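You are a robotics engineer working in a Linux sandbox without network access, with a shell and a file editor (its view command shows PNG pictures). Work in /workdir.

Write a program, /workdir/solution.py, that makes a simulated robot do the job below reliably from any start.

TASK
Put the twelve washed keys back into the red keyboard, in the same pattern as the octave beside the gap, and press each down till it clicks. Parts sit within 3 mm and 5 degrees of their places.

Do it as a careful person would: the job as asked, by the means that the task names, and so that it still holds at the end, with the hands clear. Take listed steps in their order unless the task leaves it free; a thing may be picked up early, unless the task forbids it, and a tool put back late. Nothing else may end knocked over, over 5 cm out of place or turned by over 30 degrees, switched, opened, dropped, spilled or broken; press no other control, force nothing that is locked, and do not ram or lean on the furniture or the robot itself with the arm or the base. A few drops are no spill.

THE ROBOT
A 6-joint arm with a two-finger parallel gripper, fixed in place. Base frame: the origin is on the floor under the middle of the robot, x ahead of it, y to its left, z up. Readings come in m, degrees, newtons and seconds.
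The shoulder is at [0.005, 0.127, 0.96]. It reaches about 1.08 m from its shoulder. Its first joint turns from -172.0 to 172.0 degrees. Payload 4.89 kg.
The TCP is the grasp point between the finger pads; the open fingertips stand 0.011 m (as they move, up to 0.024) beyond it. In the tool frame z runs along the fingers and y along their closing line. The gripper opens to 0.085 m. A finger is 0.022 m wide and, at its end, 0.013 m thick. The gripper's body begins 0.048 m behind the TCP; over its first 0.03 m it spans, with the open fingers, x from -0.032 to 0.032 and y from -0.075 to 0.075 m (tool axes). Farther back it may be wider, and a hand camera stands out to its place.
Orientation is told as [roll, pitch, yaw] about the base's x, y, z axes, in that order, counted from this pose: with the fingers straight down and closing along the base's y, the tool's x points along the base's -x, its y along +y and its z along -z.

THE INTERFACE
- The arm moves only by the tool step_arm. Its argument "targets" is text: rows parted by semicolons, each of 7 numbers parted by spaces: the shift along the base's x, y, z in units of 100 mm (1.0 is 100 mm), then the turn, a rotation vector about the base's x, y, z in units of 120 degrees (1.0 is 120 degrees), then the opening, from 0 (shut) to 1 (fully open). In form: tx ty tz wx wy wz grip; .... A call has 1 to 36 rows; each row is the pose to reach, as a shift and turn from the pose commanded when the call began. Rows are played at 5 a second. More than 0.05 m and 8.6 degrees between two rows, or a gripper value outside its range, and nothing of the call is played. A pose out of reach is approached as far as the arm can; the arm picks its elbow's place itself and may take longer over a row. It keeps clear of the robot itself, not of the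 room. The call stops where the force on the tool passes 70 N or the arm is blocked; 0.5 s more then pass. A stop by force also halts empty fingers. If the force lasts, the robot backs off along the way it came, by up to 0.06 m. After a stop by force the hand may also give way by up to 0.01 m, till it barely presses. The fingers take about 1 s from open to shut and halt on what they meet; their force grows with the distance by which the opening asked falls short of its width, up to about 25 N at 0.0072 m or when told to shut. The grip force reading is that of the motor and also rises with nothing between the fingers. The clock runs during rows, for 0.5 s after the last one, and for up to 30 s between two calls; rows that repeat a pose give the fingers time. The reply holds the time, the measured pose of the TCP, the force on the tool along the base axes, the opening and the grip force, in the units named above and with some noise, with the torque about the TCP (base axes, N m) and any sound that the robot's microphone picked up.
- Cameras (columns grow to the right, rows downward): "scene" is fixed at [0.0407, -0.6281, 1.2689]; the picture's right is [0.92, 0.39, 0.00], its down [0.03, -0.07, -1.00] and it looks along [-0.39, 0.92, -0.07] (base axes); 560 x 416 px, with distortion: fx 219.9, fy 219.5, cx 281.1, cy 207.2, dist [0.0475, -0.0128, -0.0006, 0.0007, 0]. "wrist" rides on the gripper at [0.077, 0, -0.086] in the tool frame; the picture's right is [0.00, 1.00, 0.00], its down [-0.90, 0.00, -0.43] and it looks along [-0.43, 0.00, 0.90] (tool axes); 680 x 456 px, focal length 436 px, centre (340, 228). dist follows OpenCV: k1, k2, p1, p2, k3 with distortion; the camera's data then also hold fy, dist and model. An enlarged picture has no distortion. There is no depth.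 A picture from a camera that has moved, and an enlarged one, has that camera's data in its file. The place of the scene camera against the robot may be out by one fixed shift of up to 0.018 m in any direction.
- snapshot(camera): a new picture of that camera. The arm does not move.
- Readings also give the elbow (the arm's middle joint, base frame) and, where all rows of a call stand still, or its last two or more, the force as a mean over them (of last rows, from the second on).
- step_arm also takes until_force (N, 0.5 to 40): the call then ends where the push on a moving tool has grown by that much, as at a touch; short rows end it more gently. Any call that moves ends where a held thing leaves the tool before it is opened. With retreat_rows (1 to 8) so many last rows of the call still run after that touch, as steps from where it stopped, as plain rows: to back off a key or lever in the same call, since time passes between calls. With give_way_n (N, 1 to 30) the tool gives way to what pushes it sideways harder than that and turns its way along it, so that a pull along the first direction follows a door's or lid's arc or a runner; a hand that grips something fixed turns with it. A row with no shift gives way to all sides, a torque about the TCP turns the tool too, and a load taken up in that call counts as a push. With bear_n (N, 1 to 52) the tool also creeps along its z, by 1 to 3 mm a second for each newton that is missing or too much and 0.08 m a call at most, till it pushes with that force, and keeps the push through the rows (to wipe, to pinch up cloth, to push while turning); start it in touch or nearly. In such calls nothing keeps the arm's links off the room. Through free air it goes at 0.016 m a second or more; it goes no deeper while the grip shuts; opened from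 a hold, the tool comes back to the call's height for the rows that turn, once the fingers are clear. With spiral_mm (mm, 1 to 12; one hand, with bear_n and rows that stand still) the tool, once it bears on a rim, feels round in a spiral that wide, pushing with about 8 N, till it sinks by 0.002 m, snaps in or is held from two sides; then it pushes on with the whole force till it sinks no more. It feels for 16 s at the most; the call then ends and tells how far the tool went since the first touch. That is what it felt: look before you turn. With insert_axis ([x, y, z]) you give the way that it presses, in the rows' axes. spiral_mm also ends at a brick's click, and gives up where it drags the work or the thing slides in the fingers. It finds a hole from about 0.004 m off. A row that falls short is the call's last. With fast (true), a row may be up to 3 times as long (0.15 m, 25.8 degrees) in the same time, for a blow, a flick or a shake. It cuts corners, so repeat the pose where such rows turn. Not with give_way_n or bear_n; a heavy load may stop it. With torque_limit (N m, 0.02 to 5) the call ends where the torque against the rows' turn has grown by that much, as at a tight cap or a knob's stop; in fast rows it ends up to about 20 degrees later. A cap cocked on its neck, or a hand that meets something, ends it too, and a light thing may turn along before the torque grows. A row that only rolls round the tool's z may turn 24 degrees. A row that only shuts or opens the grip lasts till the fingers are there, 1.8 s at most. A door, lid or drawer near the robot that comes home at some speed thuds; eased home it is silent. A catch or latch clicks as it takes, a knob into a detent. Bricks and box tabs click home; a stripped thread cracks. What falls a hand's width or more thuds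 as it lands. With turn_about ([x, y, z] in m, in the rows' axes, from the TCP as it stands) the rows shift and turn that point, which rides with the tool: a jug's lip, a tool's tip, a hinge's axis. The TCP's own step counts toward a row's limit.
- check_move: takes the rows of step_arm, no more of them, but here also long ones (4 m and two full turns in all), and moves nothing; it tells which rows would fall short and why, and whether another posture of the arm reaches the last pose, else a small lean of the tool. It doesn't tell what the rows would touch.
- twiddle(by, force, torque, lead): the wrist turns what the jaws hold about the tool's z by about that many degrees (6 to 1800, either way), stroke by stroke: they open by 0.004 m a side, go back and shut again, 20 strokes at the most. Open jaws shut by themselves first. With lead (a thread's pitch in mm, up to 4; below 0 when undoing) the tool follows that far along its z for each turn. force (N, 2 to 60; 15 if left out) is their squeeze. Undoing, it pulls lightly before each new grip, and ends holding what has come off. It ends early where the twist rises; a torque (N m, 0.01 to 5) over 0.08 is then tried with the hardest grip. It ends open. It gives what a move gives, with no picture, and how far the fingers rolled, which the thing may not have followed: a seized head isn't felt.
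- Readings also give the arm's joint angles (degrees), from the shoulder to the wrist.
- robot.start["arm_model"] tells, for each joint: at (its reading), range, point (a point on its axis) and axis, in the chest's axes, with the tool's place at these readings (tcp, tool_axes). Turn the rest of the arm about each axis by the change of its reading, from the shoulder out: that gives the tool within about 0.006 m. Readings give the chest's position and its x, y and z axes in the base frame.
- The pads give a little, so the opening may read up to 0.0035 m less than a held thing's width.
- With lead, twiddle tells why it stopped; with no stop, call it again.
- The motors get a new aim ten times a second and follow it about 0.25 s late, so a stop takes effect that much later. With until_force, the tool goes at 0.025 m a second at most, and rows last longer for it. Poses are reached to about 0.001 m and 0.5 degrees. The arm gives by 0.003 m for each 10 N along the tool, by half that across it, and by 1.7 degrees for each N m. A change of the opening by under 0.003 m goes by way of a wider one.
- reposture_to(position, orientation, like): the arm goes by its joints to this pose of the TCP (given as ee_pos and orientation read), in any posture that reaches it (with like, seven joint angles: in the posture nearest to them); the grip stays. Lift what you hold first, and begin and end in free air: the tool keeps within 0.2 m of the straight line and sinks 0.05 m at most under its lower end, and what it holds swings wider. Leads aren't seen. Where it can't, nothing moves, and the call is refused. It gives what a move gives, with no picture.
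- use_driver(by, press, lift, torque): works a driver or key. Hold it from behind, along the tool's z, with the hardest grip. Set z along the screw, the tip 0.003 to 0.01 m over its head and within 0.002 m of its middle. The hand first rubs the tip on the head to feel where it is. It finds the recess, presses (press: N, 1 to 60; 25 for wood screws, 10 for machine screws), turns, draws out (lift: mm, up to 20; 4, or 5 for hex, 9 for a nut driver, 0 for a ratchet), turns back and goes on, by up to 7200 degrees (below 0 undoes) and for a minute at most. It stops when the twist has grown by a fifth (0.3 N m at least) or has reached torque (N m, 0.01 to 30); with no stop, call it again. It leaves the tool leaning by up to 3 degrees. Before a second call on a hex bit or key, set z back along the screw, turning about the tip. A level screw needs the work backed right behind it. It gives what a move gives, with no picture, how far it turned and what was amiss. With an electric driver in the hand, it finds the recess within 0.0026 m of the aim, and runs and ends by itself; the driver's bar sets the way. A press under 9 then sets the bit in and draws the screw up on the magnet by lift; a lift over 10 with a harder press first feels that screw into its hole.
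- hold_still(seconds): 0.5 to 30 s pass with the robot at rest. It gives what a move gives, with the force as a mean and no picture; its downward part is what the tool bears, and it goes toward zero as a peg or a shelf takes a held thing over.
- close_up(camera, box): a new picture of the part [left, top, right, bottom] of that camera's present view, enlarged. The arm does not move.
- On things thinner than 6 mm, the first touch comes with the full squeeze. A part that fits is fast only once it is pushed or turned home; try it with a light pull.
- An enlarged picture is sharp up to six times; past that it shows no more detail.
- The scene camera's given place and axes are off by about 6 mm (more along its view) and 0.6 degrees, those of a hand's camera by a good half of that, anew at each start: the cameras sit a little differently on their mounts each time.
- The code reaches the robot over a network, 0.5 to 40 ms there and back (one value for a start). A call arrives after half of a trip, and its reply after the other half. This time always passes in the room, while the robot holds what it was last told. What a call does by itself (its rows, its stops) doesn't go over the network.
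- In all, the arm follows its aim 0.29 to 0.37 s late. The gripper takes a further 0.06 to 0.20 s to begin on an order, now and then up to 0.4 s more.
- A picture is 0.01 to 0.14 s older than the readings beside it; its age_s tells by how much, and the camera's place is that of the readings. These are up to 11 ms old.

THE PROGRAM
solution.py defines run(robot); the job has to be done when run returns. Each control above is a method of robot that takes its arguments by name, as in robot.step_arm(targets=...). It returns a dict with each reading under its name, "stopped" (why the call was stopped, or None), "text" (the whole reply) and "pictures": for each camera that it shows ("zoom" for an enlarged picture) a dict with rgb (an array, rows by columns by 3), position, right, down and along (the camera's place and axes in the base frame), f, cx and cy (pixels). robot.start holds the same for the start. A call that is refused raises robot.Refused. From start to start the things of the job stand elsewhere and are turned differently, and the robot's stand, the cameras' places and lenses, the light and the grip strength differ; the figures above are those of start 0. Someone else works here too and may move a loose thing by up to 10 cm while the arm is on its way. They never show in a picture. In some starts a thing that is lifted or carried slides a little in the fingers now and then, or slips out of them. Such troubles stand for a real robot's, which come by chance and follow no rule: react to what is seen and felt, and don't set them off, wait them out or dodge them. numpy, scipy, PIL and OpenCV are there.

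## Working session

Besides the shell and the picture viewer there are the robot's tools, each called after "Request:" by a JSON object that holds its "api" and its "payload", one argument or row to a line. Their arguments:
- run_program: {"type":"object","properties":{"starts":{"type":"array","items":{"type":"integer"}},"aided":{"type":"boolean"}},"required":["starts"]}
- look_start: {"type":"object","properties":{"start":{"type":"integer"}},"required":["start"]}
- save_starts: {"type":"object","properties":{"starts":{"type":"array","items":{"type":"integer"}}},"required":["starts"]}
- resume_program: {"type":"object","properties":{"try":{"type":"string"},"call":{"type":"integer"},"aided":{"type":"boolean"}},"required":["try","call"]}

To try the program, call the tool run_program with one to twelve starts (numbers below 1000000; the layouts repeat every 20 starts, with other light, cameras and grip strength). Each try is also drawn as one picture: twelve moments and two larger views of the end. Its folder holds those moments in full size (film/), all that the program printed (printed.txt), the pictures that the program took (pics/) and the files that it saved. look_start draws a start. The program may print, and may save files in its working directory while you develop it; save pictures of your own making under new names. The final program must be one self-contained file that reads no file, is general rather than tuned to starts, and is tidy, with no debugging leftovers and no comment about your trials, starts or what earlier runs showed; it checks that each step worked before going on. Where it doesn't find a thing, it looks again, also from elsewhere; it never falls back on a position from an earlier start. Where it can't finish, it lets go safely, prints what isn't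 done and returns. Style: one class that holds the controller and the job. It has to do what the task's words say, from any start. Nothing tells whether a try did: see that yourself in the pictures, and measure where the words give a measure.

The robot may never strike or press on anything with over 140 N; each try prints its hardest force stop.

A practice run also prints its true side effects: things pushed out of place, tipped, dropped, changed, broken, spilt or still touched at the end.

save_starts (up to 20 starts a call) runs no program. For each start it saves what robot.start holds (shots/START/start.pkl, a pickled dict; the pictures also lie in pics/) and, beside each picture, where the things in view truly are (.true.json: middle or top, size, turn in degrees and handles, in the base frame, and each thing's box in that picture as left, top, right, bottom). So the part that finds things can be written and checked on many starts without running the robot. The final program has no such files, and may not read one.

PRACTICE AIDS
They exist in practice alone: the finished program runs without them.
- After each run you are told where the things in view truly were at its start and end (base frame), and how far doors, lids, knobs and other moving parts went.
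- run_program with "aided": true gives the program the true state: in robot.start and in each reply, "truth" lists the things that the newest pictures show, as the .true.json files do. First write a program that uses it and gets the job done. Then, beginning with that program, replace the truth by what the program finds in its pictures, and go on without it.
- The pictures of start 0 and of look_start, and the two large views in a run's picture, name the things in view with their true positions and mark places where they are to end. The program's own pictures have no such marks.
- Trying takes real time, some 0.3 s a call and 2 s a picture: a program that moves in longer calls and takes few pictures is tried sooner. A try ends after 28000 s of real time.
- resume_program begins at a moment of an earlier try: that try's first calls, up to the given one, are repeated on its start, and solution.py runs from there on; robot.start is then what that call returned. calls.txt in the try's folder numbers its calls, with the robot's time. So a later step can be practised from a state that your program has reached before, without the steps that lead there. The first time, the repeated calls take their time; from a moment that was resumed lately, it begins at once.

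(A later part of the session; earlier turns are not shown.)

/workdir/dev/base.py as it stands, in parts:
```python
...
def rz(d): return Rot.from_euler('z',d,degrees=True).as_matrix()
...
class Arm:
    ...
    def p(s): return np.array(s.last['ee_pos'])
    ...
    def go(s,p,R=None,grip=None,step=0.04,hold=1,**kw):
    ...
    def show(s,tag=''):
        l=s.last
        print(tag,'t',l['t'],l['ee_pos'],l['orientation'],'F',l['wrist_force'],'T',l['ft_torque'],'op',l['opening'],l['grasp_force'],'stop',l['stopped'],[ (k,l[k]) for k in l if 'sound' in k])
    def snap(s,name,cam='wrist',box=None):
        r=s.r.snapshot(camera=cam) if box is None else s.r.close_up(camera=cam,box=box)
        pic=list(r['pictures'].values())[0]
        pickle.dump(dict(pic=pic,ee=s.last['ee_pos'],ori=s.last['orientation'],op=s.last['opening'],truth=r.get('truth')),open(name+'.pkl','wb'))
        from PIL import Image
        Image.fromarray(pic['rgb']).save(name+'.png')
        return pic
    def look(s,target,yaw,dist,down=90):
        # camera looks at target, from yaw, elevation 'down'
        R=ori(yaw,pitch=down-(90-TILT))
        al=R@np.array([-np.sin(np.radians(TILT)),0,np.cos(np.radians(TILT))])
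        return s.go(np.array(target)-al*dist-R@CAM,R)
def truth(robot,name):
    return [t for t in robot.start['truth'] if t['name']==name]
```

Request:
{"api": "run_program", "payload": {
  "starts": [7],
  "aided": true
}}

```text
start 7: the program ran to its end; ended at 20 s after 17 calls; force stops 0; side effects: none; picture: runs/003_start7/film.png
truly, at the start (base frame, m): practice keyboard middle [0.029, 0.831, 0.75], turned -45.0 degrees; red dot key middle [0.22, 0.542, 0.734], turned -45.0 degrees; orange dot key middle [0.375, 0.387, 0.734], turned -45.0 degrees; yellow dot key middle [0.282, 0.48, 0.734], turned -45.0 degrees; green dot key middle [0.344, 0.418, 0.734], turned -45.0 degrees; blue dot key middle [0.189, 0.573, 0.734], turned -45.0 degrees; purple dot key middle [0.313, 0.449, 0.734], turned -45.0 degrees; pink dot key middle [0.251, 0.511, 0.734], turned -45.0 degrees; black key middle [0.288, 0.641, 0.739], turned -45.0 degrees; black key middle [0.327, 0.602, 0.739], turned -45.0 degrees; black key middle [0.366, 0.564, 0.739], turned -45.0 degrees; black key middle [0.404, 0.525, 0.739], turned -45.0 degrees; black key middle [0.443, 0.486, 0.739], turned -45.0 degrees; drying tray middle [0.315, 0.513, 0.726], turned -45.0 degrees; keyboard leaflet middle [0.223, 0.947, 0.853], turned -44.0 degrees
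truly, at the end (base frame, m): practice keyboard middle [0.029, 0.831, 0.75], turned -45.0 degrees; red dot key middle [0.22, 0.542, 0.734], turned -45.0 degrees; orange dot key middle [0.375, 0.387, 0.734], turned -45.0 degrees; yellow dot key middle [0.282, 0.48, 0.734], turned -45.0 degrees; green dot key middle [0.344, 0.418, 0.734], turned -45.0 degrees; blue dot key middle [0.189, 0.573, 0.734], turned -45.0 degrees; purple dot key middle [0.313, 0.449, 0.734], turned -45.0 degrees; pink dot key middle [0.251, 0.511, 0.734], turned -45.0 degrees; black key middle [0.288, 0.641, 0.739], turned -45.0 degrees; black key middle [0.327, 0.602, 0.739], turned -45.0 degrees; black key middle [0.366, 0.564, 0.739], turned -45.0 degrees; black key middle [0.404, 0.525, 0.739], turned -45.0 degrees; black key middle [0.443, 0.486, 0.739], turned -45.0 degrees; drying tray middle [0.315, 0.513, 0.726], turned -45.0 degrees; valve guard middle [0.463, 0.159, 0.747], turned 45.0 degrees; bulbous rectifier valve middle [0.585, 0.147, 0.802], turned -15.0 degrees
44.9] F [-0.4, 0.6, 0.3] T [-0.02, 0.01, 0.04] op 0.0854 0.1 stop None []
 t 19.2 [0.3747, 0.376, 0.8996] [-0.5, -24.7, 114.9] F [-0.2, 0.6, 0.3] T [0.02, 0.02, -0.02] op 0.0854 0.0 stop None []
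[{'name': 'practice keyboard', 'centre': [0.029, 0.831, 0.75], 'size': [0.43, 0.2, 0.06], 'yaw': -45.0, 'tilt': 0, 'foot_top_z': [0.72, 0.78]}, {'name': 'red dot key', 'centre': [0.22, 0.542, 0.734], 'size': [0.022, 0.135, 0.02], 'yaw': -45.0, 'tilt': 0, 'foot_top_z': [0.724, 0.744]}, {'name': 'orange dot key', 'centre': [0.375, 0.387, 0.734], 'size': [0.022, 0.135, 0.02], 'yaw': -45.0, 'tilt': 0, 'foot_top_z': [0.724, 0.744]}, {'name': 'yellow dot key', 'centre': [0.282, 0.48, 0.734], 'size': [0.022, 0.135, 0.02], 'yaw': -45.0, 'tilt': 0, 'foot_top_z': [0.724, 0.744]}, {'name': 'green dot key', 'centre': [0.344, 0.418, 0.734], 'size': [0.022, 0.135, 0.02], 'yaw': -45.0, 'tilt': 0, 'foot_top_z': [0.724, 0.744]}, {'name': 'blue dot key', 'centre': [0.189, 0.573, 0.734], 'size': [0.022, 0.135, 0.02], 'yaw': -45.0, 'tilt': 0, 'foot_top_z': [0.724, 0.744]}, {'name': 'purple dot key', 'centre': [0.313, 0.449, 0.734], 'size': [0.022, 0.135, 0.02], 'yaw': -45.0, 'tilt': 0, 'foot_top_z': [0.724, 0.744]}, {'name': 'pink dot key', 'centre': [0.251, 0.511, 0.734], 'size': [0.022, 0.135, 0.02], 'yaw': -45.0, 'tilt': 0, 'foot_top_z': [0.724, 0.744]}, {'name': 'black key', 'centre': [0.288, 0.641, 0.739], 'size': [0.013, 0.085, 0.031], 'yaw': -45.0, 'tilt': 0, 'foot_top_z': [0.724, 0.755]}, {'name': 'black key', 'centre': [0.327, 0.602, 0.739], 'size': [0.013, 0.085, 0.031], 'yaw': -45.0, 'tilt': 0, 'foot_top_z': [0.724, 0.755]}, {'name': 'black key', 'centre': [0.366, 0.564, 0.739], 'size': [0.013, 0.085, 0.031], 'yaw': -45.0, 'tilt': 0, 'foot_top_z': [0.724, 0.755]}, {'name': 'black key', 'centre': [0.404, 0.525, 0.739], 'size': [0.013, 0.085, 0.031], 'yaw': -45.0, 'tilt': 0, 'foot_top_z': [0.724, 0.755]}, {'name': 'black key', 'centre': [0.443, 0.486, 0.739], 'size': [0.013, 0.085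, 0.031], 'yaw': -45.0, 'tilt': 0, 'foot_top_z': [0.724, 0.755]}, {'name': 'drying tray', 'centre': [0.315, 0.513, 0.726], 'size': [0.33, 0.25, 0.012], 'yaw': -45.0, 'tilt': 0, 'foot_top_z': [0.72, 0.732]}, {'name': 'valve guard', 'centre': [0.463, 0.159, 0.747], 'size': [0.336, 0.054, 0.014], 'yaw': 45.0, 'tilt': 0, 'foot_top_z': [0.74, 0.754]}, {'name': 'bulbous rectifier valve', 'centre': [0.585, 0.147, 0.802], 'size': [0.042, 0.042, 0.111], 'yaw': -15.0, 'tilt': 0, 'foot_top_z': [0.747, 0.858]}]
```

```bash
cd /workdir/runs/003_start7; ls . pics; cat calls.txt | cut -c1-150; cut -c1-600 printed.txt | sed -n 2,22p; python3 -c "
from PIL import Image
def mont(names,out,c=2):
    ims=[Image.open(n+'.png') for n in names]; print([i.size for i in ims])
    w=max(i.size[0] for i in ims);h=max(i.size[1] for i in ims)
    M=Image.new('RGB',(w*c,h*((len(ims)+c-1)//c)))
    for k,i in enumerate(ims): M.paste(i,((k%c)*w,(k//c)*h))
    M.save(out)
for n in ('card','card_z1','card_z2'): Image.open(n+'.png').rotate(180).save(n+'r.png')
mont(['cardr','card_z2r','card_z1r','kb'],'/workdir/pics/a.png')
mont(['gap','gap_front','gap_side','tray','tray_side'],'/workdir/pics/b.png')
"
```

```text
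.:
calls.txt
card.pkl
card.png
card_z1.pkl
card_z1.png
card_z2.pkl
card_z2.png
film
film.png
gap.pkl
gap.png
gap_front.pkl
gap_front.png
gap_side.pkl
gap_side.png
kb.pkl
kb.png
pics
printed.txt
solution.py
tray.pkl
tray.png
tray_side.pkl
tray_side.png

pics:
000_scene.json
000_scene.png
000_wrist.json
000_wrist.png
002_wrist.json
002_wrist.png
003_zoom.json
003_zoom.png
004_zoom.json
004_zoom.png
006_wrist.json
006_wrist.png
009_wrist.json
009_wrist.png
011_wrist.json
011_wrist.png
014_wrist.json
014_wrist.png
016_wrist.json
016_wrist.png
019_wrist.json
019_wrist.png
020_wrist.json
020_wrist.png
1 2.3 s step_arm
2 2.3 s snapshot
3 2.6 s close_up
4 2.9 s close_up
5 4.8 s step_arm
6 4.8 s snapshot
7 7.2 s step_arm
8 7.2 s snapshot
9 9.6 s step_arm
10 9.6 s snapshot
11 12.6 s step_arm
12 12.6 s snapshot
13 15.8 s step_arm
14 15.8 s snapshot
15 19.2 s step_arm
16 19.2 s snapshot
17 19.6 s snapshot
t: 2.3
ee_pos: [0.0692, 0.793, 1.1157]
orientation: [0.1, -19.6, 45.1]
wrist_force: [0.0, -1.4, 0.2]
ft_torque: [-0.01, 0.01, 0.0]
opening: 0.0854
grasp_force: 0.0
joint angles: [83.2, 33.8, 0.0, 55.7, 105.2, 101.8, 36.4]
elbow: [0.0802, 0.2369, 1.3155]
joints allow a turn about the tool's z of: [130.0, -210.0]
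chest position: [-0.0001, 0.0, 0.9602]
chest axes: [[1.0, 0.0001, 0.0], [-0.0001, 1.0, 0.0], [0.0, 0.0, 1.0]] dict_keys(['stopped', 'text', 't', 'ee_pos', 'orientation', 'wrist_force', 'ft_torque', 'opening', 'grasp_force', 'joint angles', 'elbow', "joints allow a turn about the tool's z of", 'chest position', 'chest axes', 'truth', 'pictures']) dict_keys([])
 t 4.8 [0.0457, 0.8222, 1.0636] [0.0, 7.9, 45.2] F [0.7, 0.3, 0.9] T [0.0, 0.01, 0.01] op 0.0854 0.1 stop None []
 t 7.2 [0.1191, 0.779, 0.8803] [-0.2, 23.8, 44.6] F [0.5, -0.4, 0.5] T [-0.04, 0.01, -0.02] op 0.0854 0.1 stop None []
 t 9.6 [0.051, 0.7131, 0.8649] [0.0, -19.7, 45.2] F [0.4, -0.6, 0.9] T [0.02, 0.02, 0.01] op 0.0854 0.0 stop None []
 t 12.6 [0.1302, 0.6958, 0.8847] [0.0, -14.5, 115.1] F [0.0, 0.9, 0.0] T [0.0, 0.05, -0.02] op 0.0854 0.0 stop None []
 t 15.8 [0.3214, 0.5193, 0.9555] [0.2, 20.8, 44.9] F [-0.4, 0.6, 0.3] T [-0.02, 0.01, 0.04] op 0.0854 0.1 stop None []
 t 19.2 [0.3747, 0.376, 0.8996] [-0.5, -24.7, 114.9] F [-0.2, 0.6, 0.3] T [0.02, 0.02, -0.02] op 0.0854 0.0 stop None []
[{'name': 'practice keyboard', 'centre': [0.029, 0.831, 0.75], 'size': [0.43, 0.2, 0.06], 'yaw': -45.0, 'tilt': 0, 'foot_top_z': [0.72, 0.78]}, {'name': 'red dot key', 'centre': [0.22, 0.542, 0.734], 'size': [0.022, 0.135, 0.02], 'yaw': -45.0, 'tilt': 0, 'foot_top_z': [0.724, 0.744]}, {'name': 'orange dot key', 'centre': [0.375, 0.387, 0.734], 'size': [0.022, 0.135, 0.02], 'yaw': -45.0, 'tilt': 0, 'foot_top_z': [0.724, 0.744]}, {'name': 'yellow dot key', 'centre': [0.282, 0.48, 0.734], 'size': [0.022, 0.135, 0.02], 'yaw': -45.0, 'tilt': 0, 'foot_top_z': [0.724, 0.744]}, {'name': 'green dot key
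[(680, 456), (680, 456), (680, 456), (680, 456)]
[(680, 456), (680, 456), (680, 456), (680, 456), (680, 456)]
```

View /workdir/pics/a.png

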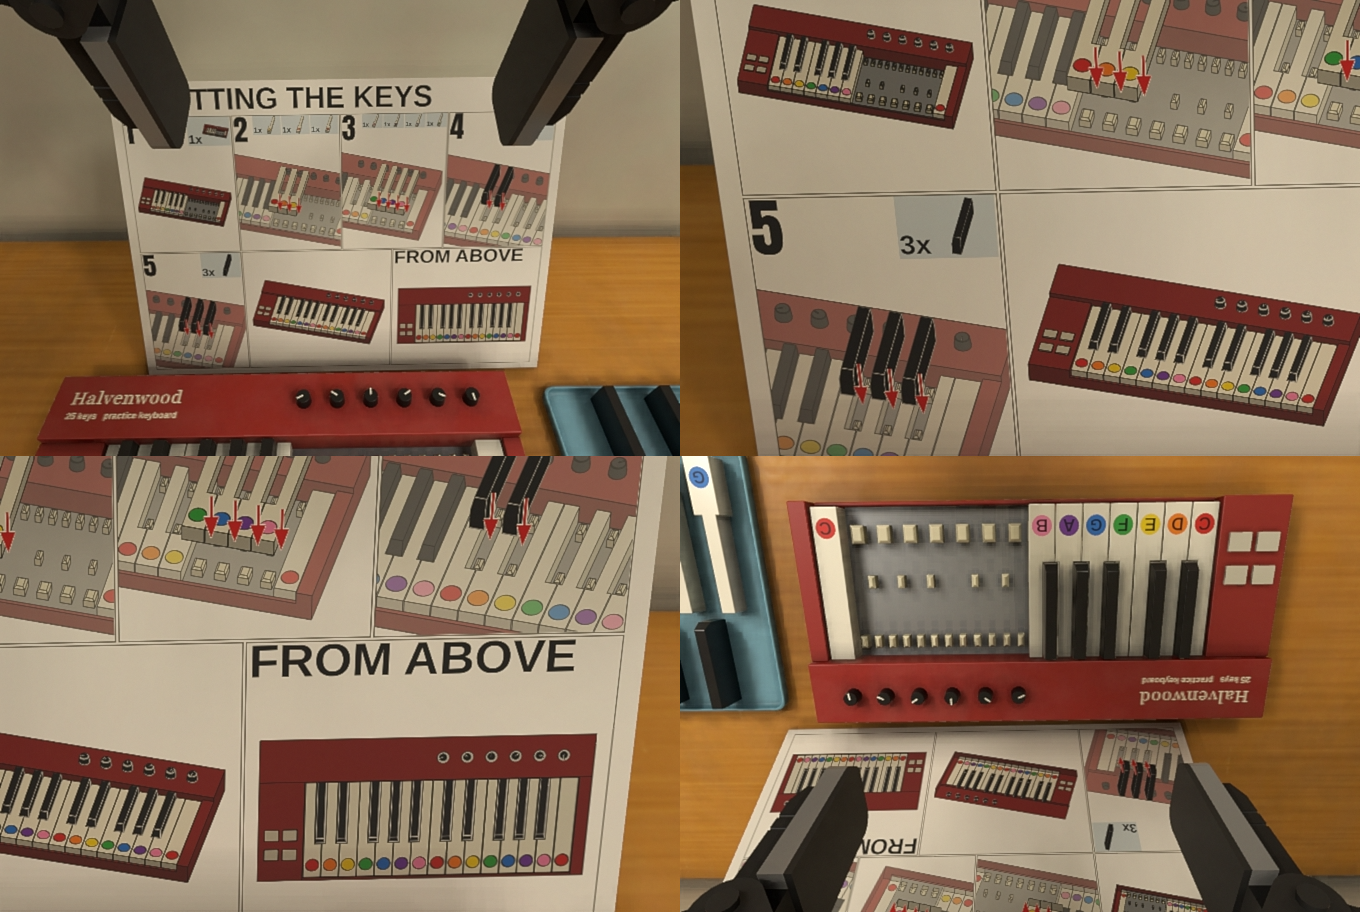

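View /workdir/pics/b.png

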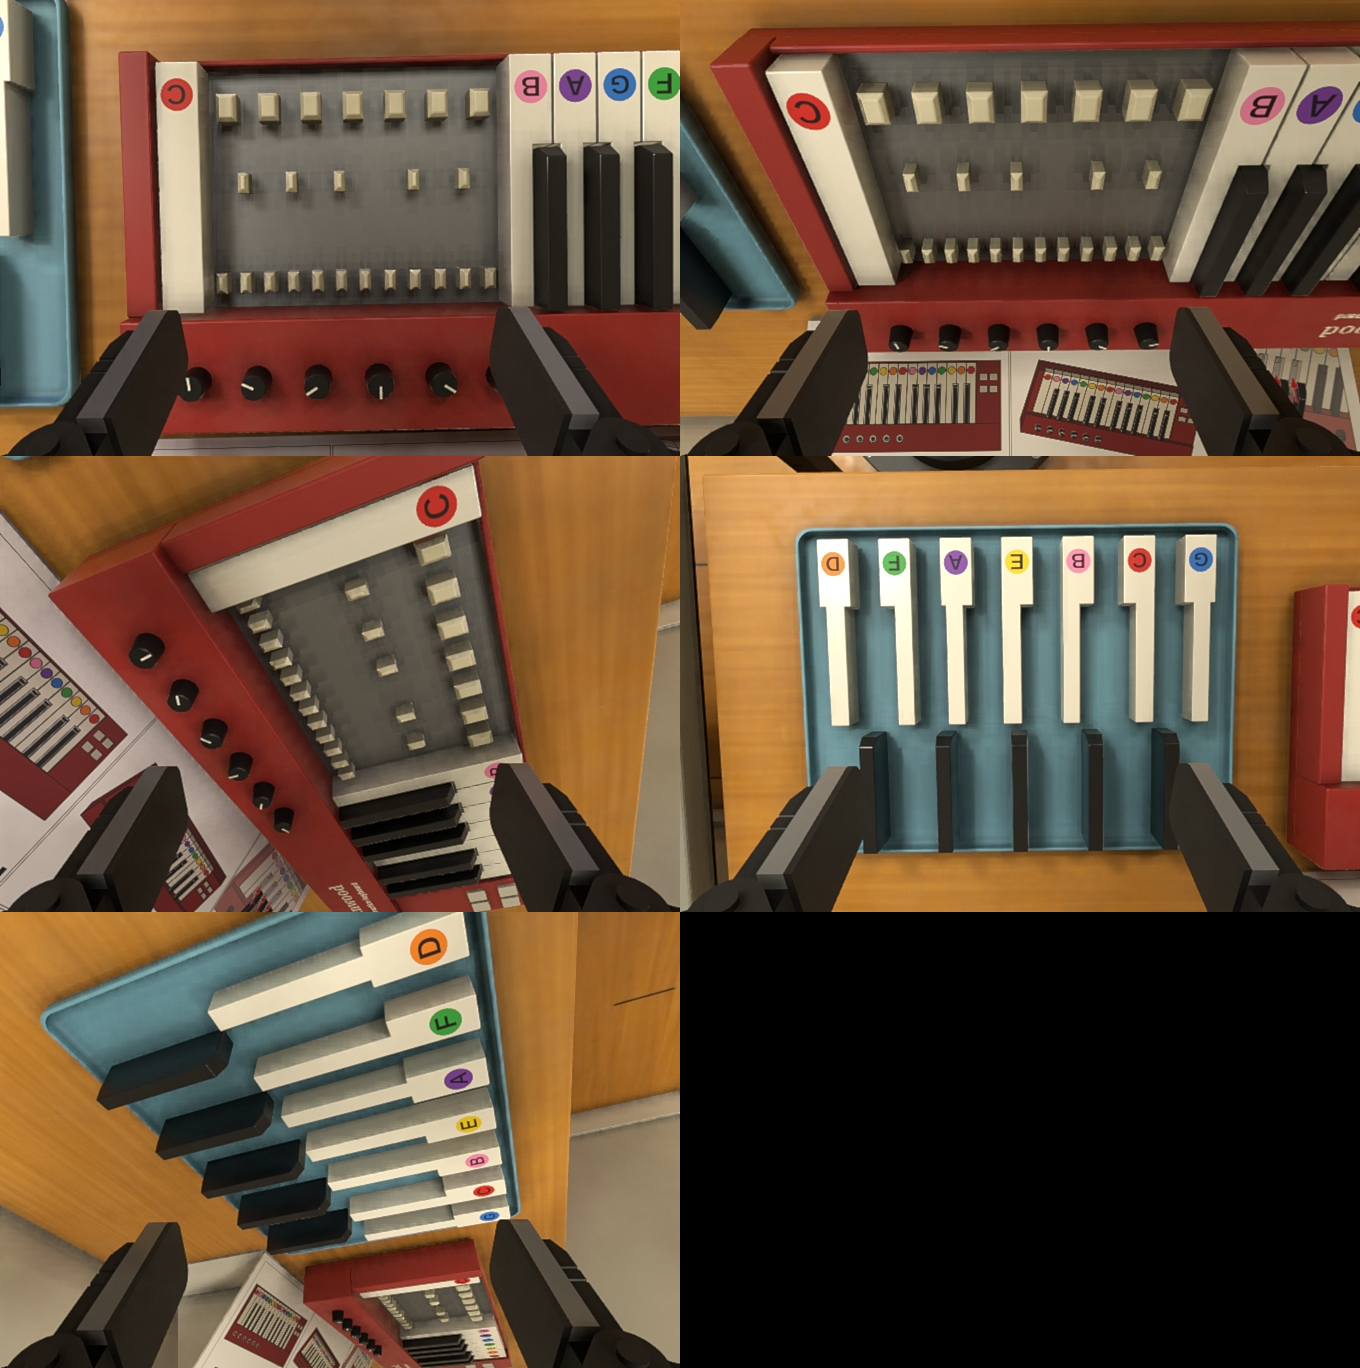

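```bash
cd /workdir; cat dev/base.py > solution.py; cat >> solution.py <<'EOF'
def run(robot):
    a=Arm(robot)
    kb=truth(robot,'practice keyboard')[0]; c=np.array(kb['centre']); yaw=kb['yaw']+90
    u=rz(kb['yaw'])[:,0]; v=rz(kb['yaw'])[:,1]
    g=c+u*0.1-v*0.03
    k=0
    for dy,down,dist in [(0,85,.33),(0,55,.3),(70,65,.3),(-70,65,.3),(0,90,.25),(90,40,.30),(-90,40,.3),(0,35,.28)]:
        a.look(g,yaw+dy,dist,down=down); a.go(a.p,hold=2); a.show()
        a.snap(f'k{k}')
        if k>=4: a.snap(f'k{k}z',box=[190,115,490,316])
        k+=1
    t=np.array(truth(robot,'yellow dot key')[0]['centre'])+np.array([.02,.02,0])
    a.go(a.p+[0,0,.1])
    k=0
    for dy,down,dist in [(0,88,.33),(0,55,.3),(70,65,.3),(-70,65,.3),(90,35,.30),(0,35,.3)]:
        a.look(t,45+dy,dist,down=down); a.go(a.p,hold=2); a.show()
        a.snap(f't{k}')
        k+=1
    b=np.array(truth(robot,'black key')[4]['centre'])
    a.go(a.p+[0,0,.1])
    a.look(b,45+90,.25,down=35); a.snap('b0'); a.snap('b0z',box=[230,150,450,298])
    a.look(b,45,.25,down=35); a.snap('b1'); a.snap('b1z',box=[230,150,450,298])
    a.look(b,45,.25,down=88); a.snap('b2'); a.snap('b2z',box=[190,115,490,316])
    for g in (0.5,0.3,0.15,0):
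        a.go(a.p,grip=g,hold=6); a.show(); a.snap(f'g{g}')
EOF
```

```text
(no output)
```

Request:
{"api": "run_program", "payload": {
  "starts": [7],
  "aided": true
}}

```text
start 7: the program ran to its end; ended at 95 s after 65 calls; force stops 0; side effects: none; picture: runs/004_start7/film.png
truly, at the start (base frame, m): practice keyboard middle [0.029, 0.831, 0.75], turned -45.0 degrees; red dot key middle [0.22, 0.542, 0.734], turned -45.0 degrees; orange dot key middle [0.375, 0.387, 0.734], turned -45.0 degrees; yellow dot key middle [0.282, 0.48, 0.734], turned -45.0 degrees; green dot key middle [0.344, 0.418, 0.734], turned -45.0 degrees; blue dot key middle [0.189, 0.573, 0.734], turned -45.0 degrees; purple dot key middle [0.313, 0.449, 0.734], turned -45.0 degrees; pink dot key middle [0.251, 0.511, 0.734], turned -45.0 degrees; black key middle [0.288, 0.641, 0.739], turned -45.0 degrees; black key middle [0.327, 0.602, 0.739], turned -45.0 degrees; black key middle [0.366, 0.564, 0.739], turned -45.0 degrees; black key middle [0.404, 0.525, 0.739], turned -45.0 degrees; black key middle [0.443, 0.486, 0.739], turned -45.0 degrees; drying tray middle [0.315, 0.513, 0.726], turned -45.0 degrees; keyboard leaflet middle [0.223, 0.947, 0.853], turned -44.0 degrees
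truly, at the end (base frame, m): practice keyboard middle [0.029, 0.831, 0.75], turned -45.0 degrees; red dot key middle [0.22, 0.542, 0.734], turned -45.0 degrees; orange dot key middle [0.375, 0.387, 0.734], turned -45.0 degrees; yellow dot key middle [0.282, 0.48, 0.734], turned -45.0 degrees; green dot key middle [0.344, 0.418, 0.734], turned -45.0 degrees; blue dot key middle [0.189, 0.573, 0.734], turned -45.0 degrees; purple dot key middle [0.313, 0.449, 0.734], turned -45.0 degrees; pink dot key middle [0.251, 0.511, 0.734], turned -45.0 degrees; black key middle [0.288, 0.641, 0.739], turned -45.0 degrees; black key middle [0.327, 0.602, 0.739], turned -45.0 degrees; black key middle [0.366, 0.564, 0.739], turned -45.0 degrees; black key middle [0.404, 0.525, 0.739], turned -45.0 degrees; black key middle [0.443, 0.486, 0.739], turned -45.0 degrees; drying tray middle [0.315, 0.513, 0.726], turned -45.0 degrees; tall power valve middle [0.625, 0.187, 0.796], turned -35.0 degrees; valve guard middle [0.463, 0.159, 0.747], turned 45.0 degrees
 t 3.6 [0.0874, 0.7482, 0.9716] [0.0, 20.3, 45.0] F [0.5, -0.1, -0.8] T [0.01, 0.0, 0.0] op 0.0854 0.1 stop None []
 t 7.0 [0.0203, 0.6809, 0.9237] [0.2, -9.2, 44.9] F [0.3, -0.5, 0.4] T [-0.01, -0.01, -0.01] op 0.0854 0.0 stop None []
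 t 11.3 [0.0991, 0.6943, 0.9351] [-0.2, 0.5, 115.0] F [0.4, 0.0, 0.4] T [0.01, 0.01, 0.0] op 0.0854 0.2 stop None []
 t 17.3 [0.0335, 0.7593, 0.935] [0.3, 0.4, -24.7] F [0.3, -0.5, 0.2] T [-0.01, 0.02, 0.0] op 0.0854 0.1 stop None []
 t 21.8 [0.1016, 0.7621, 0.8896] [-0.3, 25.5, 44.7] F [0.3, -0.1, 0.3] T [0.01, -0.02, -0.02] op 0.0854 0.0 stop None []
 t 27.2 [0.1664, 0.652, 0.8967] [-0.2, -24.2, 135.0] F [0.5, -0.1, 0.8] T [0.0, -0.01, -0.03] op 0.0854 0.0 stop None []
 t 34.6 [-0.0068, 0.8233, 0.8948] [0.3, -24.5, -42.5] F [0.2, 0.3, -0.6] T [0.0, 0.02, -0.03] op 0.0854 0.1 stop None []
 t 39.6 [-0.0059, 0.654, 0.8749] [-0.1, -29.3, 45.0] F [0.0, 0.8, 0.6] T [0.01, 0.02, -0.01] op 0.0854 0.2 stop None []
 t 45.8 [0.3205, 0.5182, 0.9553] [0.0, 23.6, 44.9] F [0.1, 0.2, -0.5] T [0.02, 0.02, 0.01] op 0.0854 0.0 stop None []
 t 49.3 [0.2446, 0.4417, 0.9071] [-0.1, -9.6, 45.1] F [-0.5, -1.5, -0.2] T [-0.01, -0.01, -0.02] op 0.0854 0.0 stop None []
 t 53.6 [0.323, 0.4542, 0.9183] [-0.2, 0.4, 115.2] F [-0.2, 0.1, -0.4] T [0.0, -0.01, 0.02] op 0.0854 0.0 stop None []
 t 59.7 [0.2563, 0.5221, 0.9191] [0.0, 0.6, -25.2] F [0.0, -0.6, -0.2] T [-0.04, -0.01, 0.02] op 0.0854 0.1 stop None []
 t 66.3 [0.3984, 0.4022, 0.8697] [0.0, -29.5, 135.3] F [0.2, 0.0, -0.8] T [-0.04, 0.01, -0.02] op 0.0854 0.0 stop None []
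 t 71.2 [0.2052, 0.4043, 0.8689] [0.2, -29.4, 44.9] F [-0.7, -0.8, 0.4] T [0.01, 0.0, -0.03] op 0.0854 0.1 stop None []
 t 86.6 [0.4626, 0.5062, 0.8791] [-0.1, 23.5, 45.2] F [-0.7, 0.1, -0.1] T [-0.01, 0.03, 0.01] op 0.0424 0.1 stop None []
 t 89.4 [0.4626, 0.5062, 0.8791] [-0.1, 23.5, 45.2] F [-0.2, -0.7, -0.7] T [-0.02, 0.0, 0.03] op 0.0259 0.1 stop None []
 t 92.3 [0.4626, 0.5062, 0.8791] [-0.1, 23.5, 45.2] F [-0.9, -0.2, 0.1] T [-0.02, -0.01, 0.04] op 0.0124 0.0 stop None []
 t 95.1 [0.4626, 0.5062, 0.8791] [-0.1, 23.5, 45.2] F [0.7, -0.1, -0.6] T [0.0, -0.02, 0.02] op 0.0 22.5 stop None []
```

```bash
cd /workdir; cat > dev/mont.py <<'EOF'
import sys
from PIL import Image
def mont(names,out,c=2,scale=1):
    ims=[Image.open(n) if isinstance(n,str) else Image.fromarray(n) for n in names]
    if scale!=1: ims=[i.resize((int(i.size[0]*scale),int(i.size[1]*scale)),Image.LANCZOS) for i in ims]
    w=max(i.size[0] for i in ims);h=max(i.size[1] for i in ims)
    M=Image.new('RGB',(w*c,h*((len(ims)+c-1)//c)))
    for k,i in enumerate(ims): M.paste(i,((k%c)*w,(k//c)*h))
    M.save(out)
if __name__=='__main__':
    mont(sys.argv[3:],'/workdir/pics/a.png',int(sys.argv[1]),float(sys.argv[2]))
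EOF
cd runs/004_start7; python3 /workdir/dev/mont.py 2 1 k4z.png k5z.png k7z.png b0z.png b1z.png b2z.png g0.3.png g0.png; python3 -c "
import pickle
d=pickle.load(open('k4z.pkl','rb'));print({k:v for k,v in d['pic'].items() if k!='rgb'})
d=pickle.load(open('k4.pkl','rb'));print({k:v for k,v in d['pic'].items() if k!='rgb'},d['ee'],d['ori'])"
```

```text
{'position': array([0.0782, 0.7405, 1.0002]), 'right': array([-0.7046,  0.7096, -0.004 ]), 'down': array([ 7.096e-01,  7.046e-01, -7.000e-04]), 'along': array([ 0.0024, -0.0033, -1.    ]), 'f': 989.3, 'cx': 340.0, 'cy': 256.3, 'age_s': 0.092}
{'position': array([0.0782, 0.7405, 1.0002]), 'right': array([-0.7046,  0.7096, -0.004 ]), 'down': array([ 7.096e-01,  7.046e-01, -7.000e-04]), 'along': array([ 0.0024, -0.0033, -1.    ]), 'f': 436.5, 'cx': 340.0, 'cy': 228.0, 'age_s': 0.104} [0.1016, 0.7621, 0.8896] [-0.3, 25.5, 44.7]
```

View /workdir/pics/a.png

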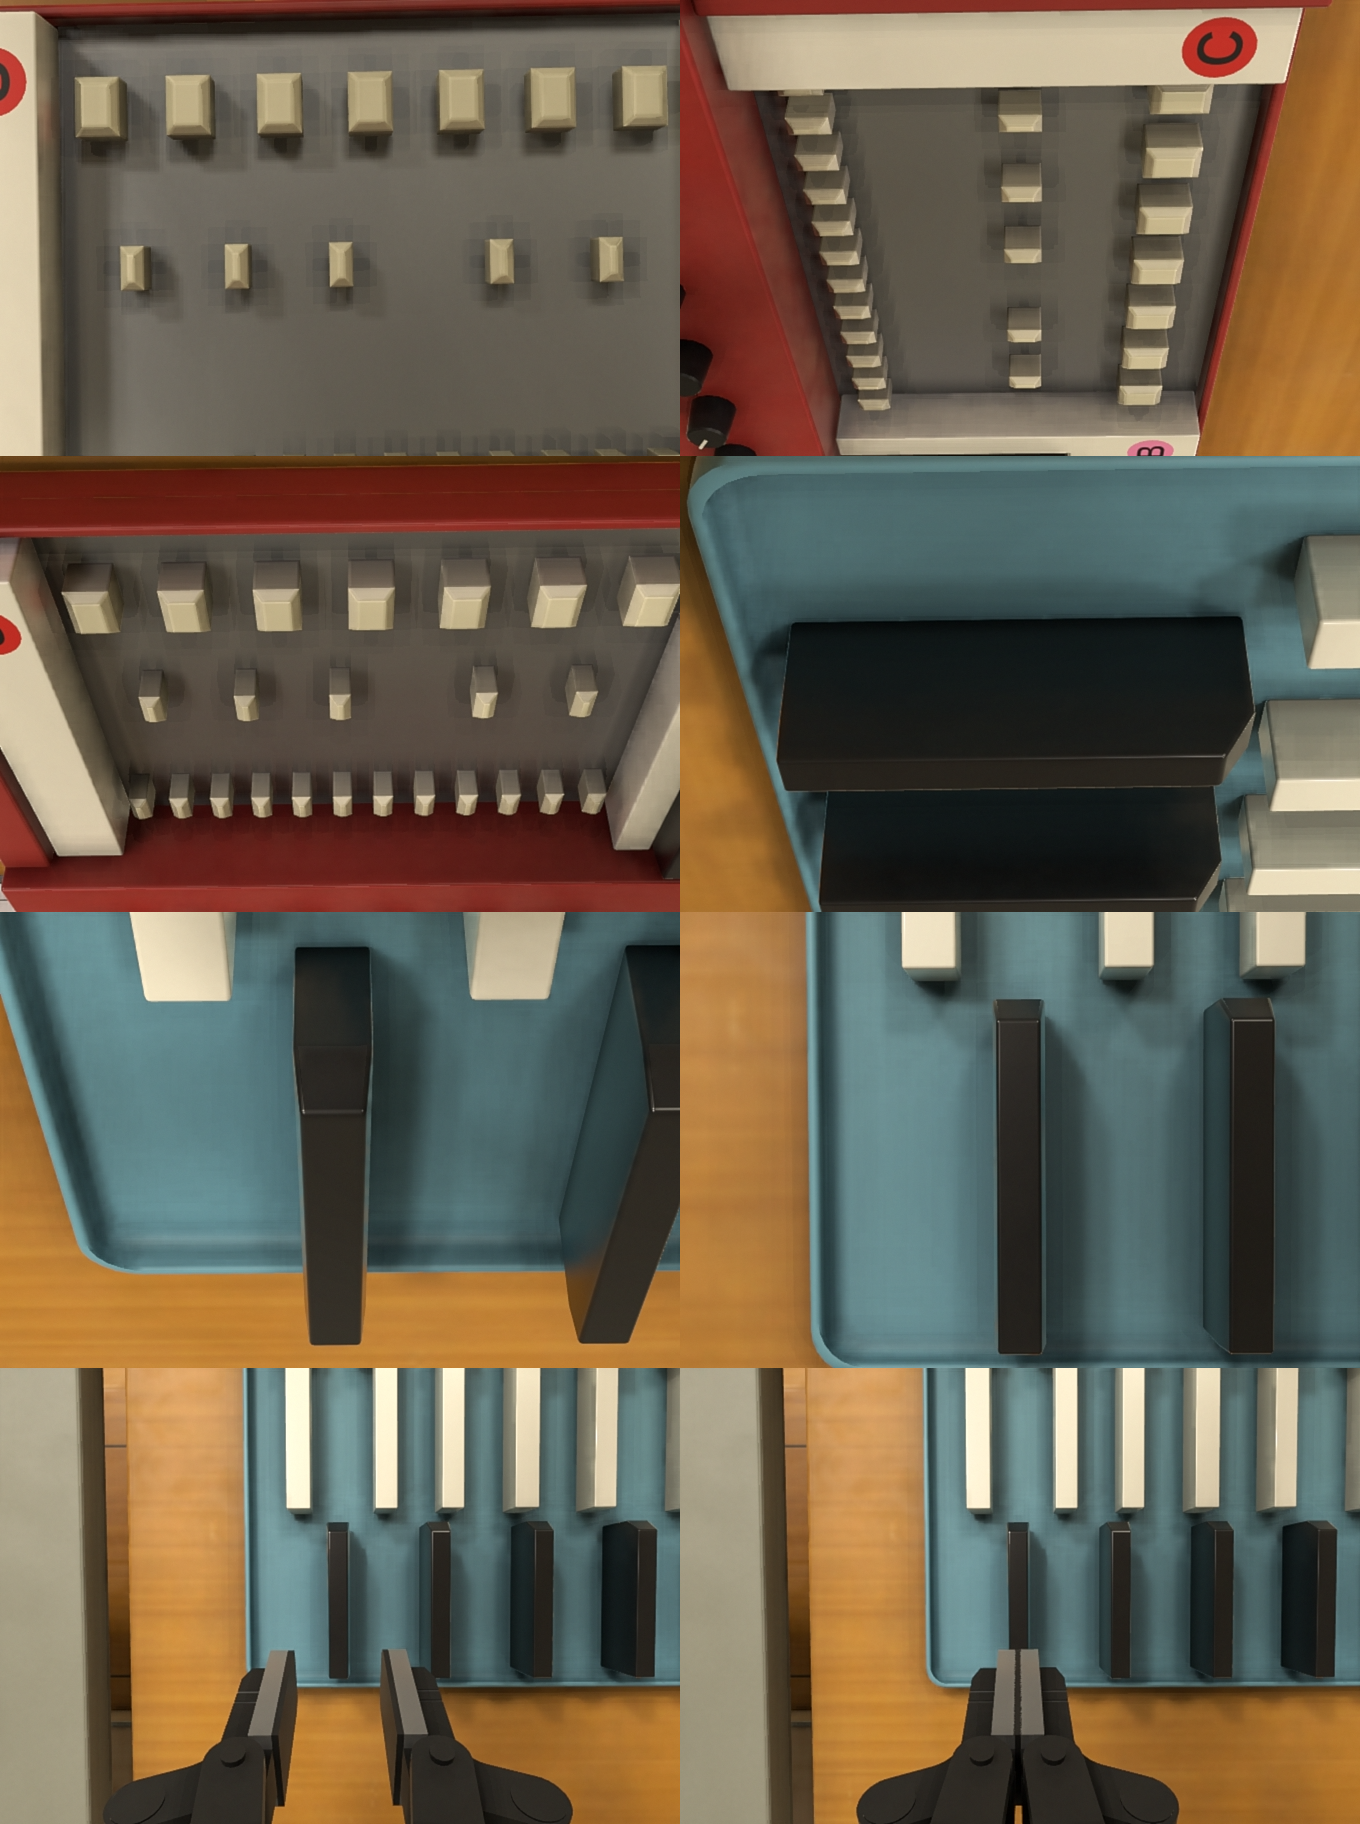

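```bash
cd /workdir; cat > dev/vis0.py <<'EOF'
import numpy as np, cv2, pickle
from scipy.spatial.transform import Rotation as Rot
from scipy.ndimage import map_coordinates
class View:
    def __init__(s,pic,mount=None):
        s.rgb=pic['rgb']; s.f=pic['f']; s.c=np.array([pic['cx'],pic['cy']],float)
        A=np.array([pic['right'],pic['down'],pic['along']],float).T
        U,_,V=np.linalg.svd(A); s.A0=U@V; s.p0=np.array(pic['position'],float)
        s.f0=s.f
        s.set(np.zeros(7) if mount is None else mount)
    def set(s,m):
        s.A=s.A0@Rot.from_rotvec(m[3:6]).as_matrix(); s.p=s.p0+s.A0@m[:3]; s.f=s.f0*(1+m[6])
    def project(s,P):
        Q=(np.asarray(P)-s.p)@s.A
        return Q[...,:2]/Q[...,2:]*s.f+s.c-0.5
    def rays(s,px):
        q=(np.asarray(px,float)+0.5-s.c)/s.f
        return np.concatenate([q,np.ones(q.shape[:-1]+(1,))],-1)@s.A.T
    def plane(s,px,z):
        r=s.rays(px); return s.p+r*((z-s.p[2])/r[...,2:])
    def sample(s,px):
        px=np.asarray(px,np.float32); sh=px.shape[:-1]
        return np.stack([map_coordinates(s.rgb[...,k].astype(np.float32),[px[...,1].ravel(),px[...,0].ravel()],order=1,mode='nearest') for k in range(3)],-1).reshape(sh+(3,))
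def dots(v,z=0.75):
    g=cv2.GaussianBlur(v.rgb.min(2),(0,0),0.6); out=[]
    for th in range(50,240,15):
        cs,h=cv2.findContours((g>th).astype(np.uint8),cv2.RETR_CCOMP,cv2.CHAIN_APPROX_NONE)
        for c,hh in zip(cs,h[0] if h is not None else []):
            if hh[3]<0 or len(c)<20: continue
            (x,y),(a,b),an=cv2.fitEllipse(c)
            if min(a,b)<7 or max(a,b)>130 or min(a,b)<.35*max(a,b): continue
            if abs(cv2.contourArea(c)/(np.pi*a*b/4)-1)>.05: continue
            if any(np.hypot(*(o['px']-[x,y]))<min(a,b)/2 for o in out): continue
            P=v.plane(c[:,0].astype(float),z); C=v.plane([x,y],z); r=np.linalg.norm(P-C,axis=1).mean()
            t=np.linspace(0,2*np.pi,48,endpoint=False); D=np.stack([np.cos(t),np.sin(t),0*t],1)
            ok=True
            for it in range(2):
                rr=np.linspace(.8,1.2,21)
                S=v.sample(v.project(C+D[:,None]*rr[:,None]*r))
                cin=np.median(S[:,1],0); cout=np.median(S[:,-2],0); d=cout-cin
                if d@d<400: ok=False;break
                q=(S-cin)@d/(d@d)
                e=(rr[0]+(np.clip(1-q,0,1)[:,1:]+np.clip(1-q,0,1)[:,:-1]).sum(1)/2*.02)*r
                M=np.c_[D[:,:2],np.ones(48)]; w=np.ones(48)
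                for _ in range(4):
                    sol=np.linalg.lstsq(M*w[:,None],e*w,rcond=None)[0]; res=e-M@sol; w=1/np.sqrt(1+(res/(.015*r))**2)
                C=C+[sol[0],sol[1],0]; r=sol[2]
            if not ok or np.median(abs(res))>.03*r or cin.max()-cin.min()<25: continue
            out.append(dict(px=v.project(C),C=C,r=r,col=cin/cout,white=cout,res=np.median(abs(res))/r))
    return out
def load(n):
    d=pickle.load(open(n+'.pkl','rb')); v=View(d['pic']); v.d=d; return v
EOF
cat > dev/t1.py <<'EOF'
import sys; sys.path.insert(0,'/workdir/dev')
from vis0 import *
from base import rz
from scipy.optimize import least_squares
np.set_printoptions(precision=4,suppress=True,linewidth=150)
R='/workdir/runs/004_start7/'
names=[f'k{i}' for i in range(8)]+[f't{i}' for i in range(6)]
V=[load(R+n) for n in names]
pts=[];obs=[]
for i,v in enumerate(V):
    ds=dots(v,0.76 if i<8 else .744); print(names[i],len(ds),np.round([d['r']*1000 for d in ds],1))
    for d in ds:
        if abs(d['r']-.0085)>.002: continue
        k=[j for j,p in enumerate(pts) if np.linalg.norm(p[:2]-d['C'][:2])<.011]
        if not k: pts.append(d['C']);k=[len(pts)-1]
        obs.append((i,k[0],d['px']))
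cnt=np.bincount([o[1] for o in obs]);print(cnt)
obs=[o for o in obs if cnt[o[1]]>2]
def res(x,ff):
    m=np.r_[x[:6],x[6]*ff]; P=x[7:].reshape(-1,3)
    for v in V: v.set(m)
    return np.concatenate([V[i].project(P[k])-px for i,k,px in obs])
for ff in (1,0):
    s=least_squares(res,np.r_[np.zeros(7),np.ravel(pts)],args=(ff,),loss='soft_l1',f_scale=.2,x_scale=.001)
    print(s.x[:3]*1000,np.degrees(s.x[3:6]),s.x[6],'rms',np.sqrt(np.mean(s.fun**2)))
    r=s.fun.reshape(-1,2)
    for i in range(len(V)): 
        m=[o[0]==i for o in obs]
        if any(m): print(names[i],r[m].mean(0),r[m].std(0))
    P=s.x[7:].reshape(-1,3)[cnt>2]
    L=(P-[0.029,0.831,0])@rz(-45); print(L[np.argsort(L[:,0])]*1000)
np.save('/workdir/dev/m004.npy',np.r_[s.x[:6],0])
EOF
python3 dev/t1.py
```

```text
k0 9 [8.3 8.4 8.4 8.5 8.5 8.5 8.1 8.  8.5]
k1 6 [8.4 8.4 8.4 8.4 8.5 8.6]
k2 7 [8.4 8.1 4.9 8.4 8.4 8.5 8.6]
k3 2 [8.4 8.6]
k4 5 [8.4 8.5 8.5 8.5 8.5]
k5 8 [8.5 8.2 8.3 8.  8.5 8.4 8.7 8.5]
k6 4 [8.5 8.  8.6 7.9]
k7 5 [8.4 4.8 8.3 8.4 8.5]
t0 7 [5.  8.5 8.5 8.4 8.5 8.5 8.4]
t1 7 [5.  8.3 8.5 8.6 8.6 8.6 8.7]
t2 5 [8.5 8.5 8.6 8.6 8.7]
t3 5 [8.6 8.5 8.4 8.6 8.7]
t4 7 [7.9 7.3 8.7 8.4 8.6 8.5 8.7]
t5 7 [8.4 8.6 8.7 8.6 8.7 8.6 8.8]
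[4 3 8 4 7 6 1 3 8 1 1 2 6 6 6 6 6 2]
[ 1.3777 -1.0407  0.2453] [ 0.2883 -0.2156  0.5092] -0.0004560354306730759 rms 0.11419972239246372
k0 [ 0.0124 -0.0603] [0.0394 0.0788]
k1 [-0.0678  0.1291] [0.0571 0.0601]
k2 [0.026 0.024] [0.0377 0.0898]
k3 [-0.3335 -0.0564] [0.0781 0.0314]
k4 [ 0.2096 -0.024 ] [0.0867 0.0416]
k5 [ 0.0286 -0.1012] [0.0952 0.0428]
k6 [0.2154 0.0491] [0.2172 0.0981]
k7 [-0.0643 -0.0338] [0.0537 0.0382]
t0 [-0.0435  0.0333] [0.0462 0.029 ]
t1 [0.0111 0.0162] [0.0407 0.0864]
t2 [0.0323 0.0197] [0.0166 0.0829]
t3 [-0.0911  0.1286] [0.0515 0.0717]
t4 [-0.106   0.0226] [0.0996 0.0366]
t5 [ 0.0618 -0.0798] [0.0821 0.0758]
[[-120.4564  -77.7485  756.1225]
 [ -97.135   -77.6463  755.8788]
 [ -73.5762  -77.5175  755.9467]
 [ -50.1432  -77.3703  755.8218]
 [ -26.5423  -77.2409  756.026 ]
 [  -3.1103  -77.0616  755.9121]
 [ 184.9895  -75.9103  755.8169]
 [ 294.0507 -118.6253  743.8648]
 [ 338.0143 -118.7041  743.8632]
 [ 381.9731 -118.6943  743.8231]
 [ 426.0234 -118.7145  743.8266]
 [ 470.022  -118.7167  743.8609]
 [ 514.0291 -118.7534  743.8303]]
[ 1.3703 -1.053   0.1555] [ 0.2858 -0.2139  0.5063] -0.00034678490841376456 rms 0.11462541332653446
k0 [ 0.0154 -0.064 ] [0.0384 0.0815]
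k1 [-0.0686  0.125 ] [0.0538 0.0583]
k2 [0.0302 0.0278] [0.0377 0.0891]
k3 [-0.3366 -0.0559] [0.083  0.0321]
k4 [ 0.204 -0.016] [0.0921 0.0415]
k5 [ 0.0311 -0.0972] [0.0992 0.04  ]
k6 [0.219  0.0518] [0.2207 0.0949]
k7 [-0.0665 -0.0379] [0.0489 0.0372]
t0 [-0.045   0.0274] [0.0475 0.0298]
t1 [0.0117 0.0187] [0.0396 0.0878]
t2 [0.0307 0.0208] [0.0166 0.0829]
t3 [-0.0921  0.1263] [0.0545 0.0718]
t4 [-0.1105  0.0201] [0.1021 0.0367]
t5 [ 0.0627 -0.0803] [0.0835 0.0738]
[[-120.438   -77.751   756.0961]
 [ -97.1199  -77.6474  755.8576]
 [ -73.5619  -77.5217  755.935 ]
 [ -50.1256  -77.3735  755.8165]
 [ -26.5329  -77.2442  756.0136]
 [  -3.1007  -77.0622  755.9026]
 [ 184.9829  -75.9012  755.8118]
 [ 294.0386 -118.6067  743.8342]
 [ 338.0227 -118.7002  743.8517]
 [ 381.9789 -118.6871  743.814 ]
 [ 426.0265 -118.7056  743.8191]
 [ 470.0216 -118.7063  743.8539]
 [ 514.0266 -118.7408  743.8215]]
```

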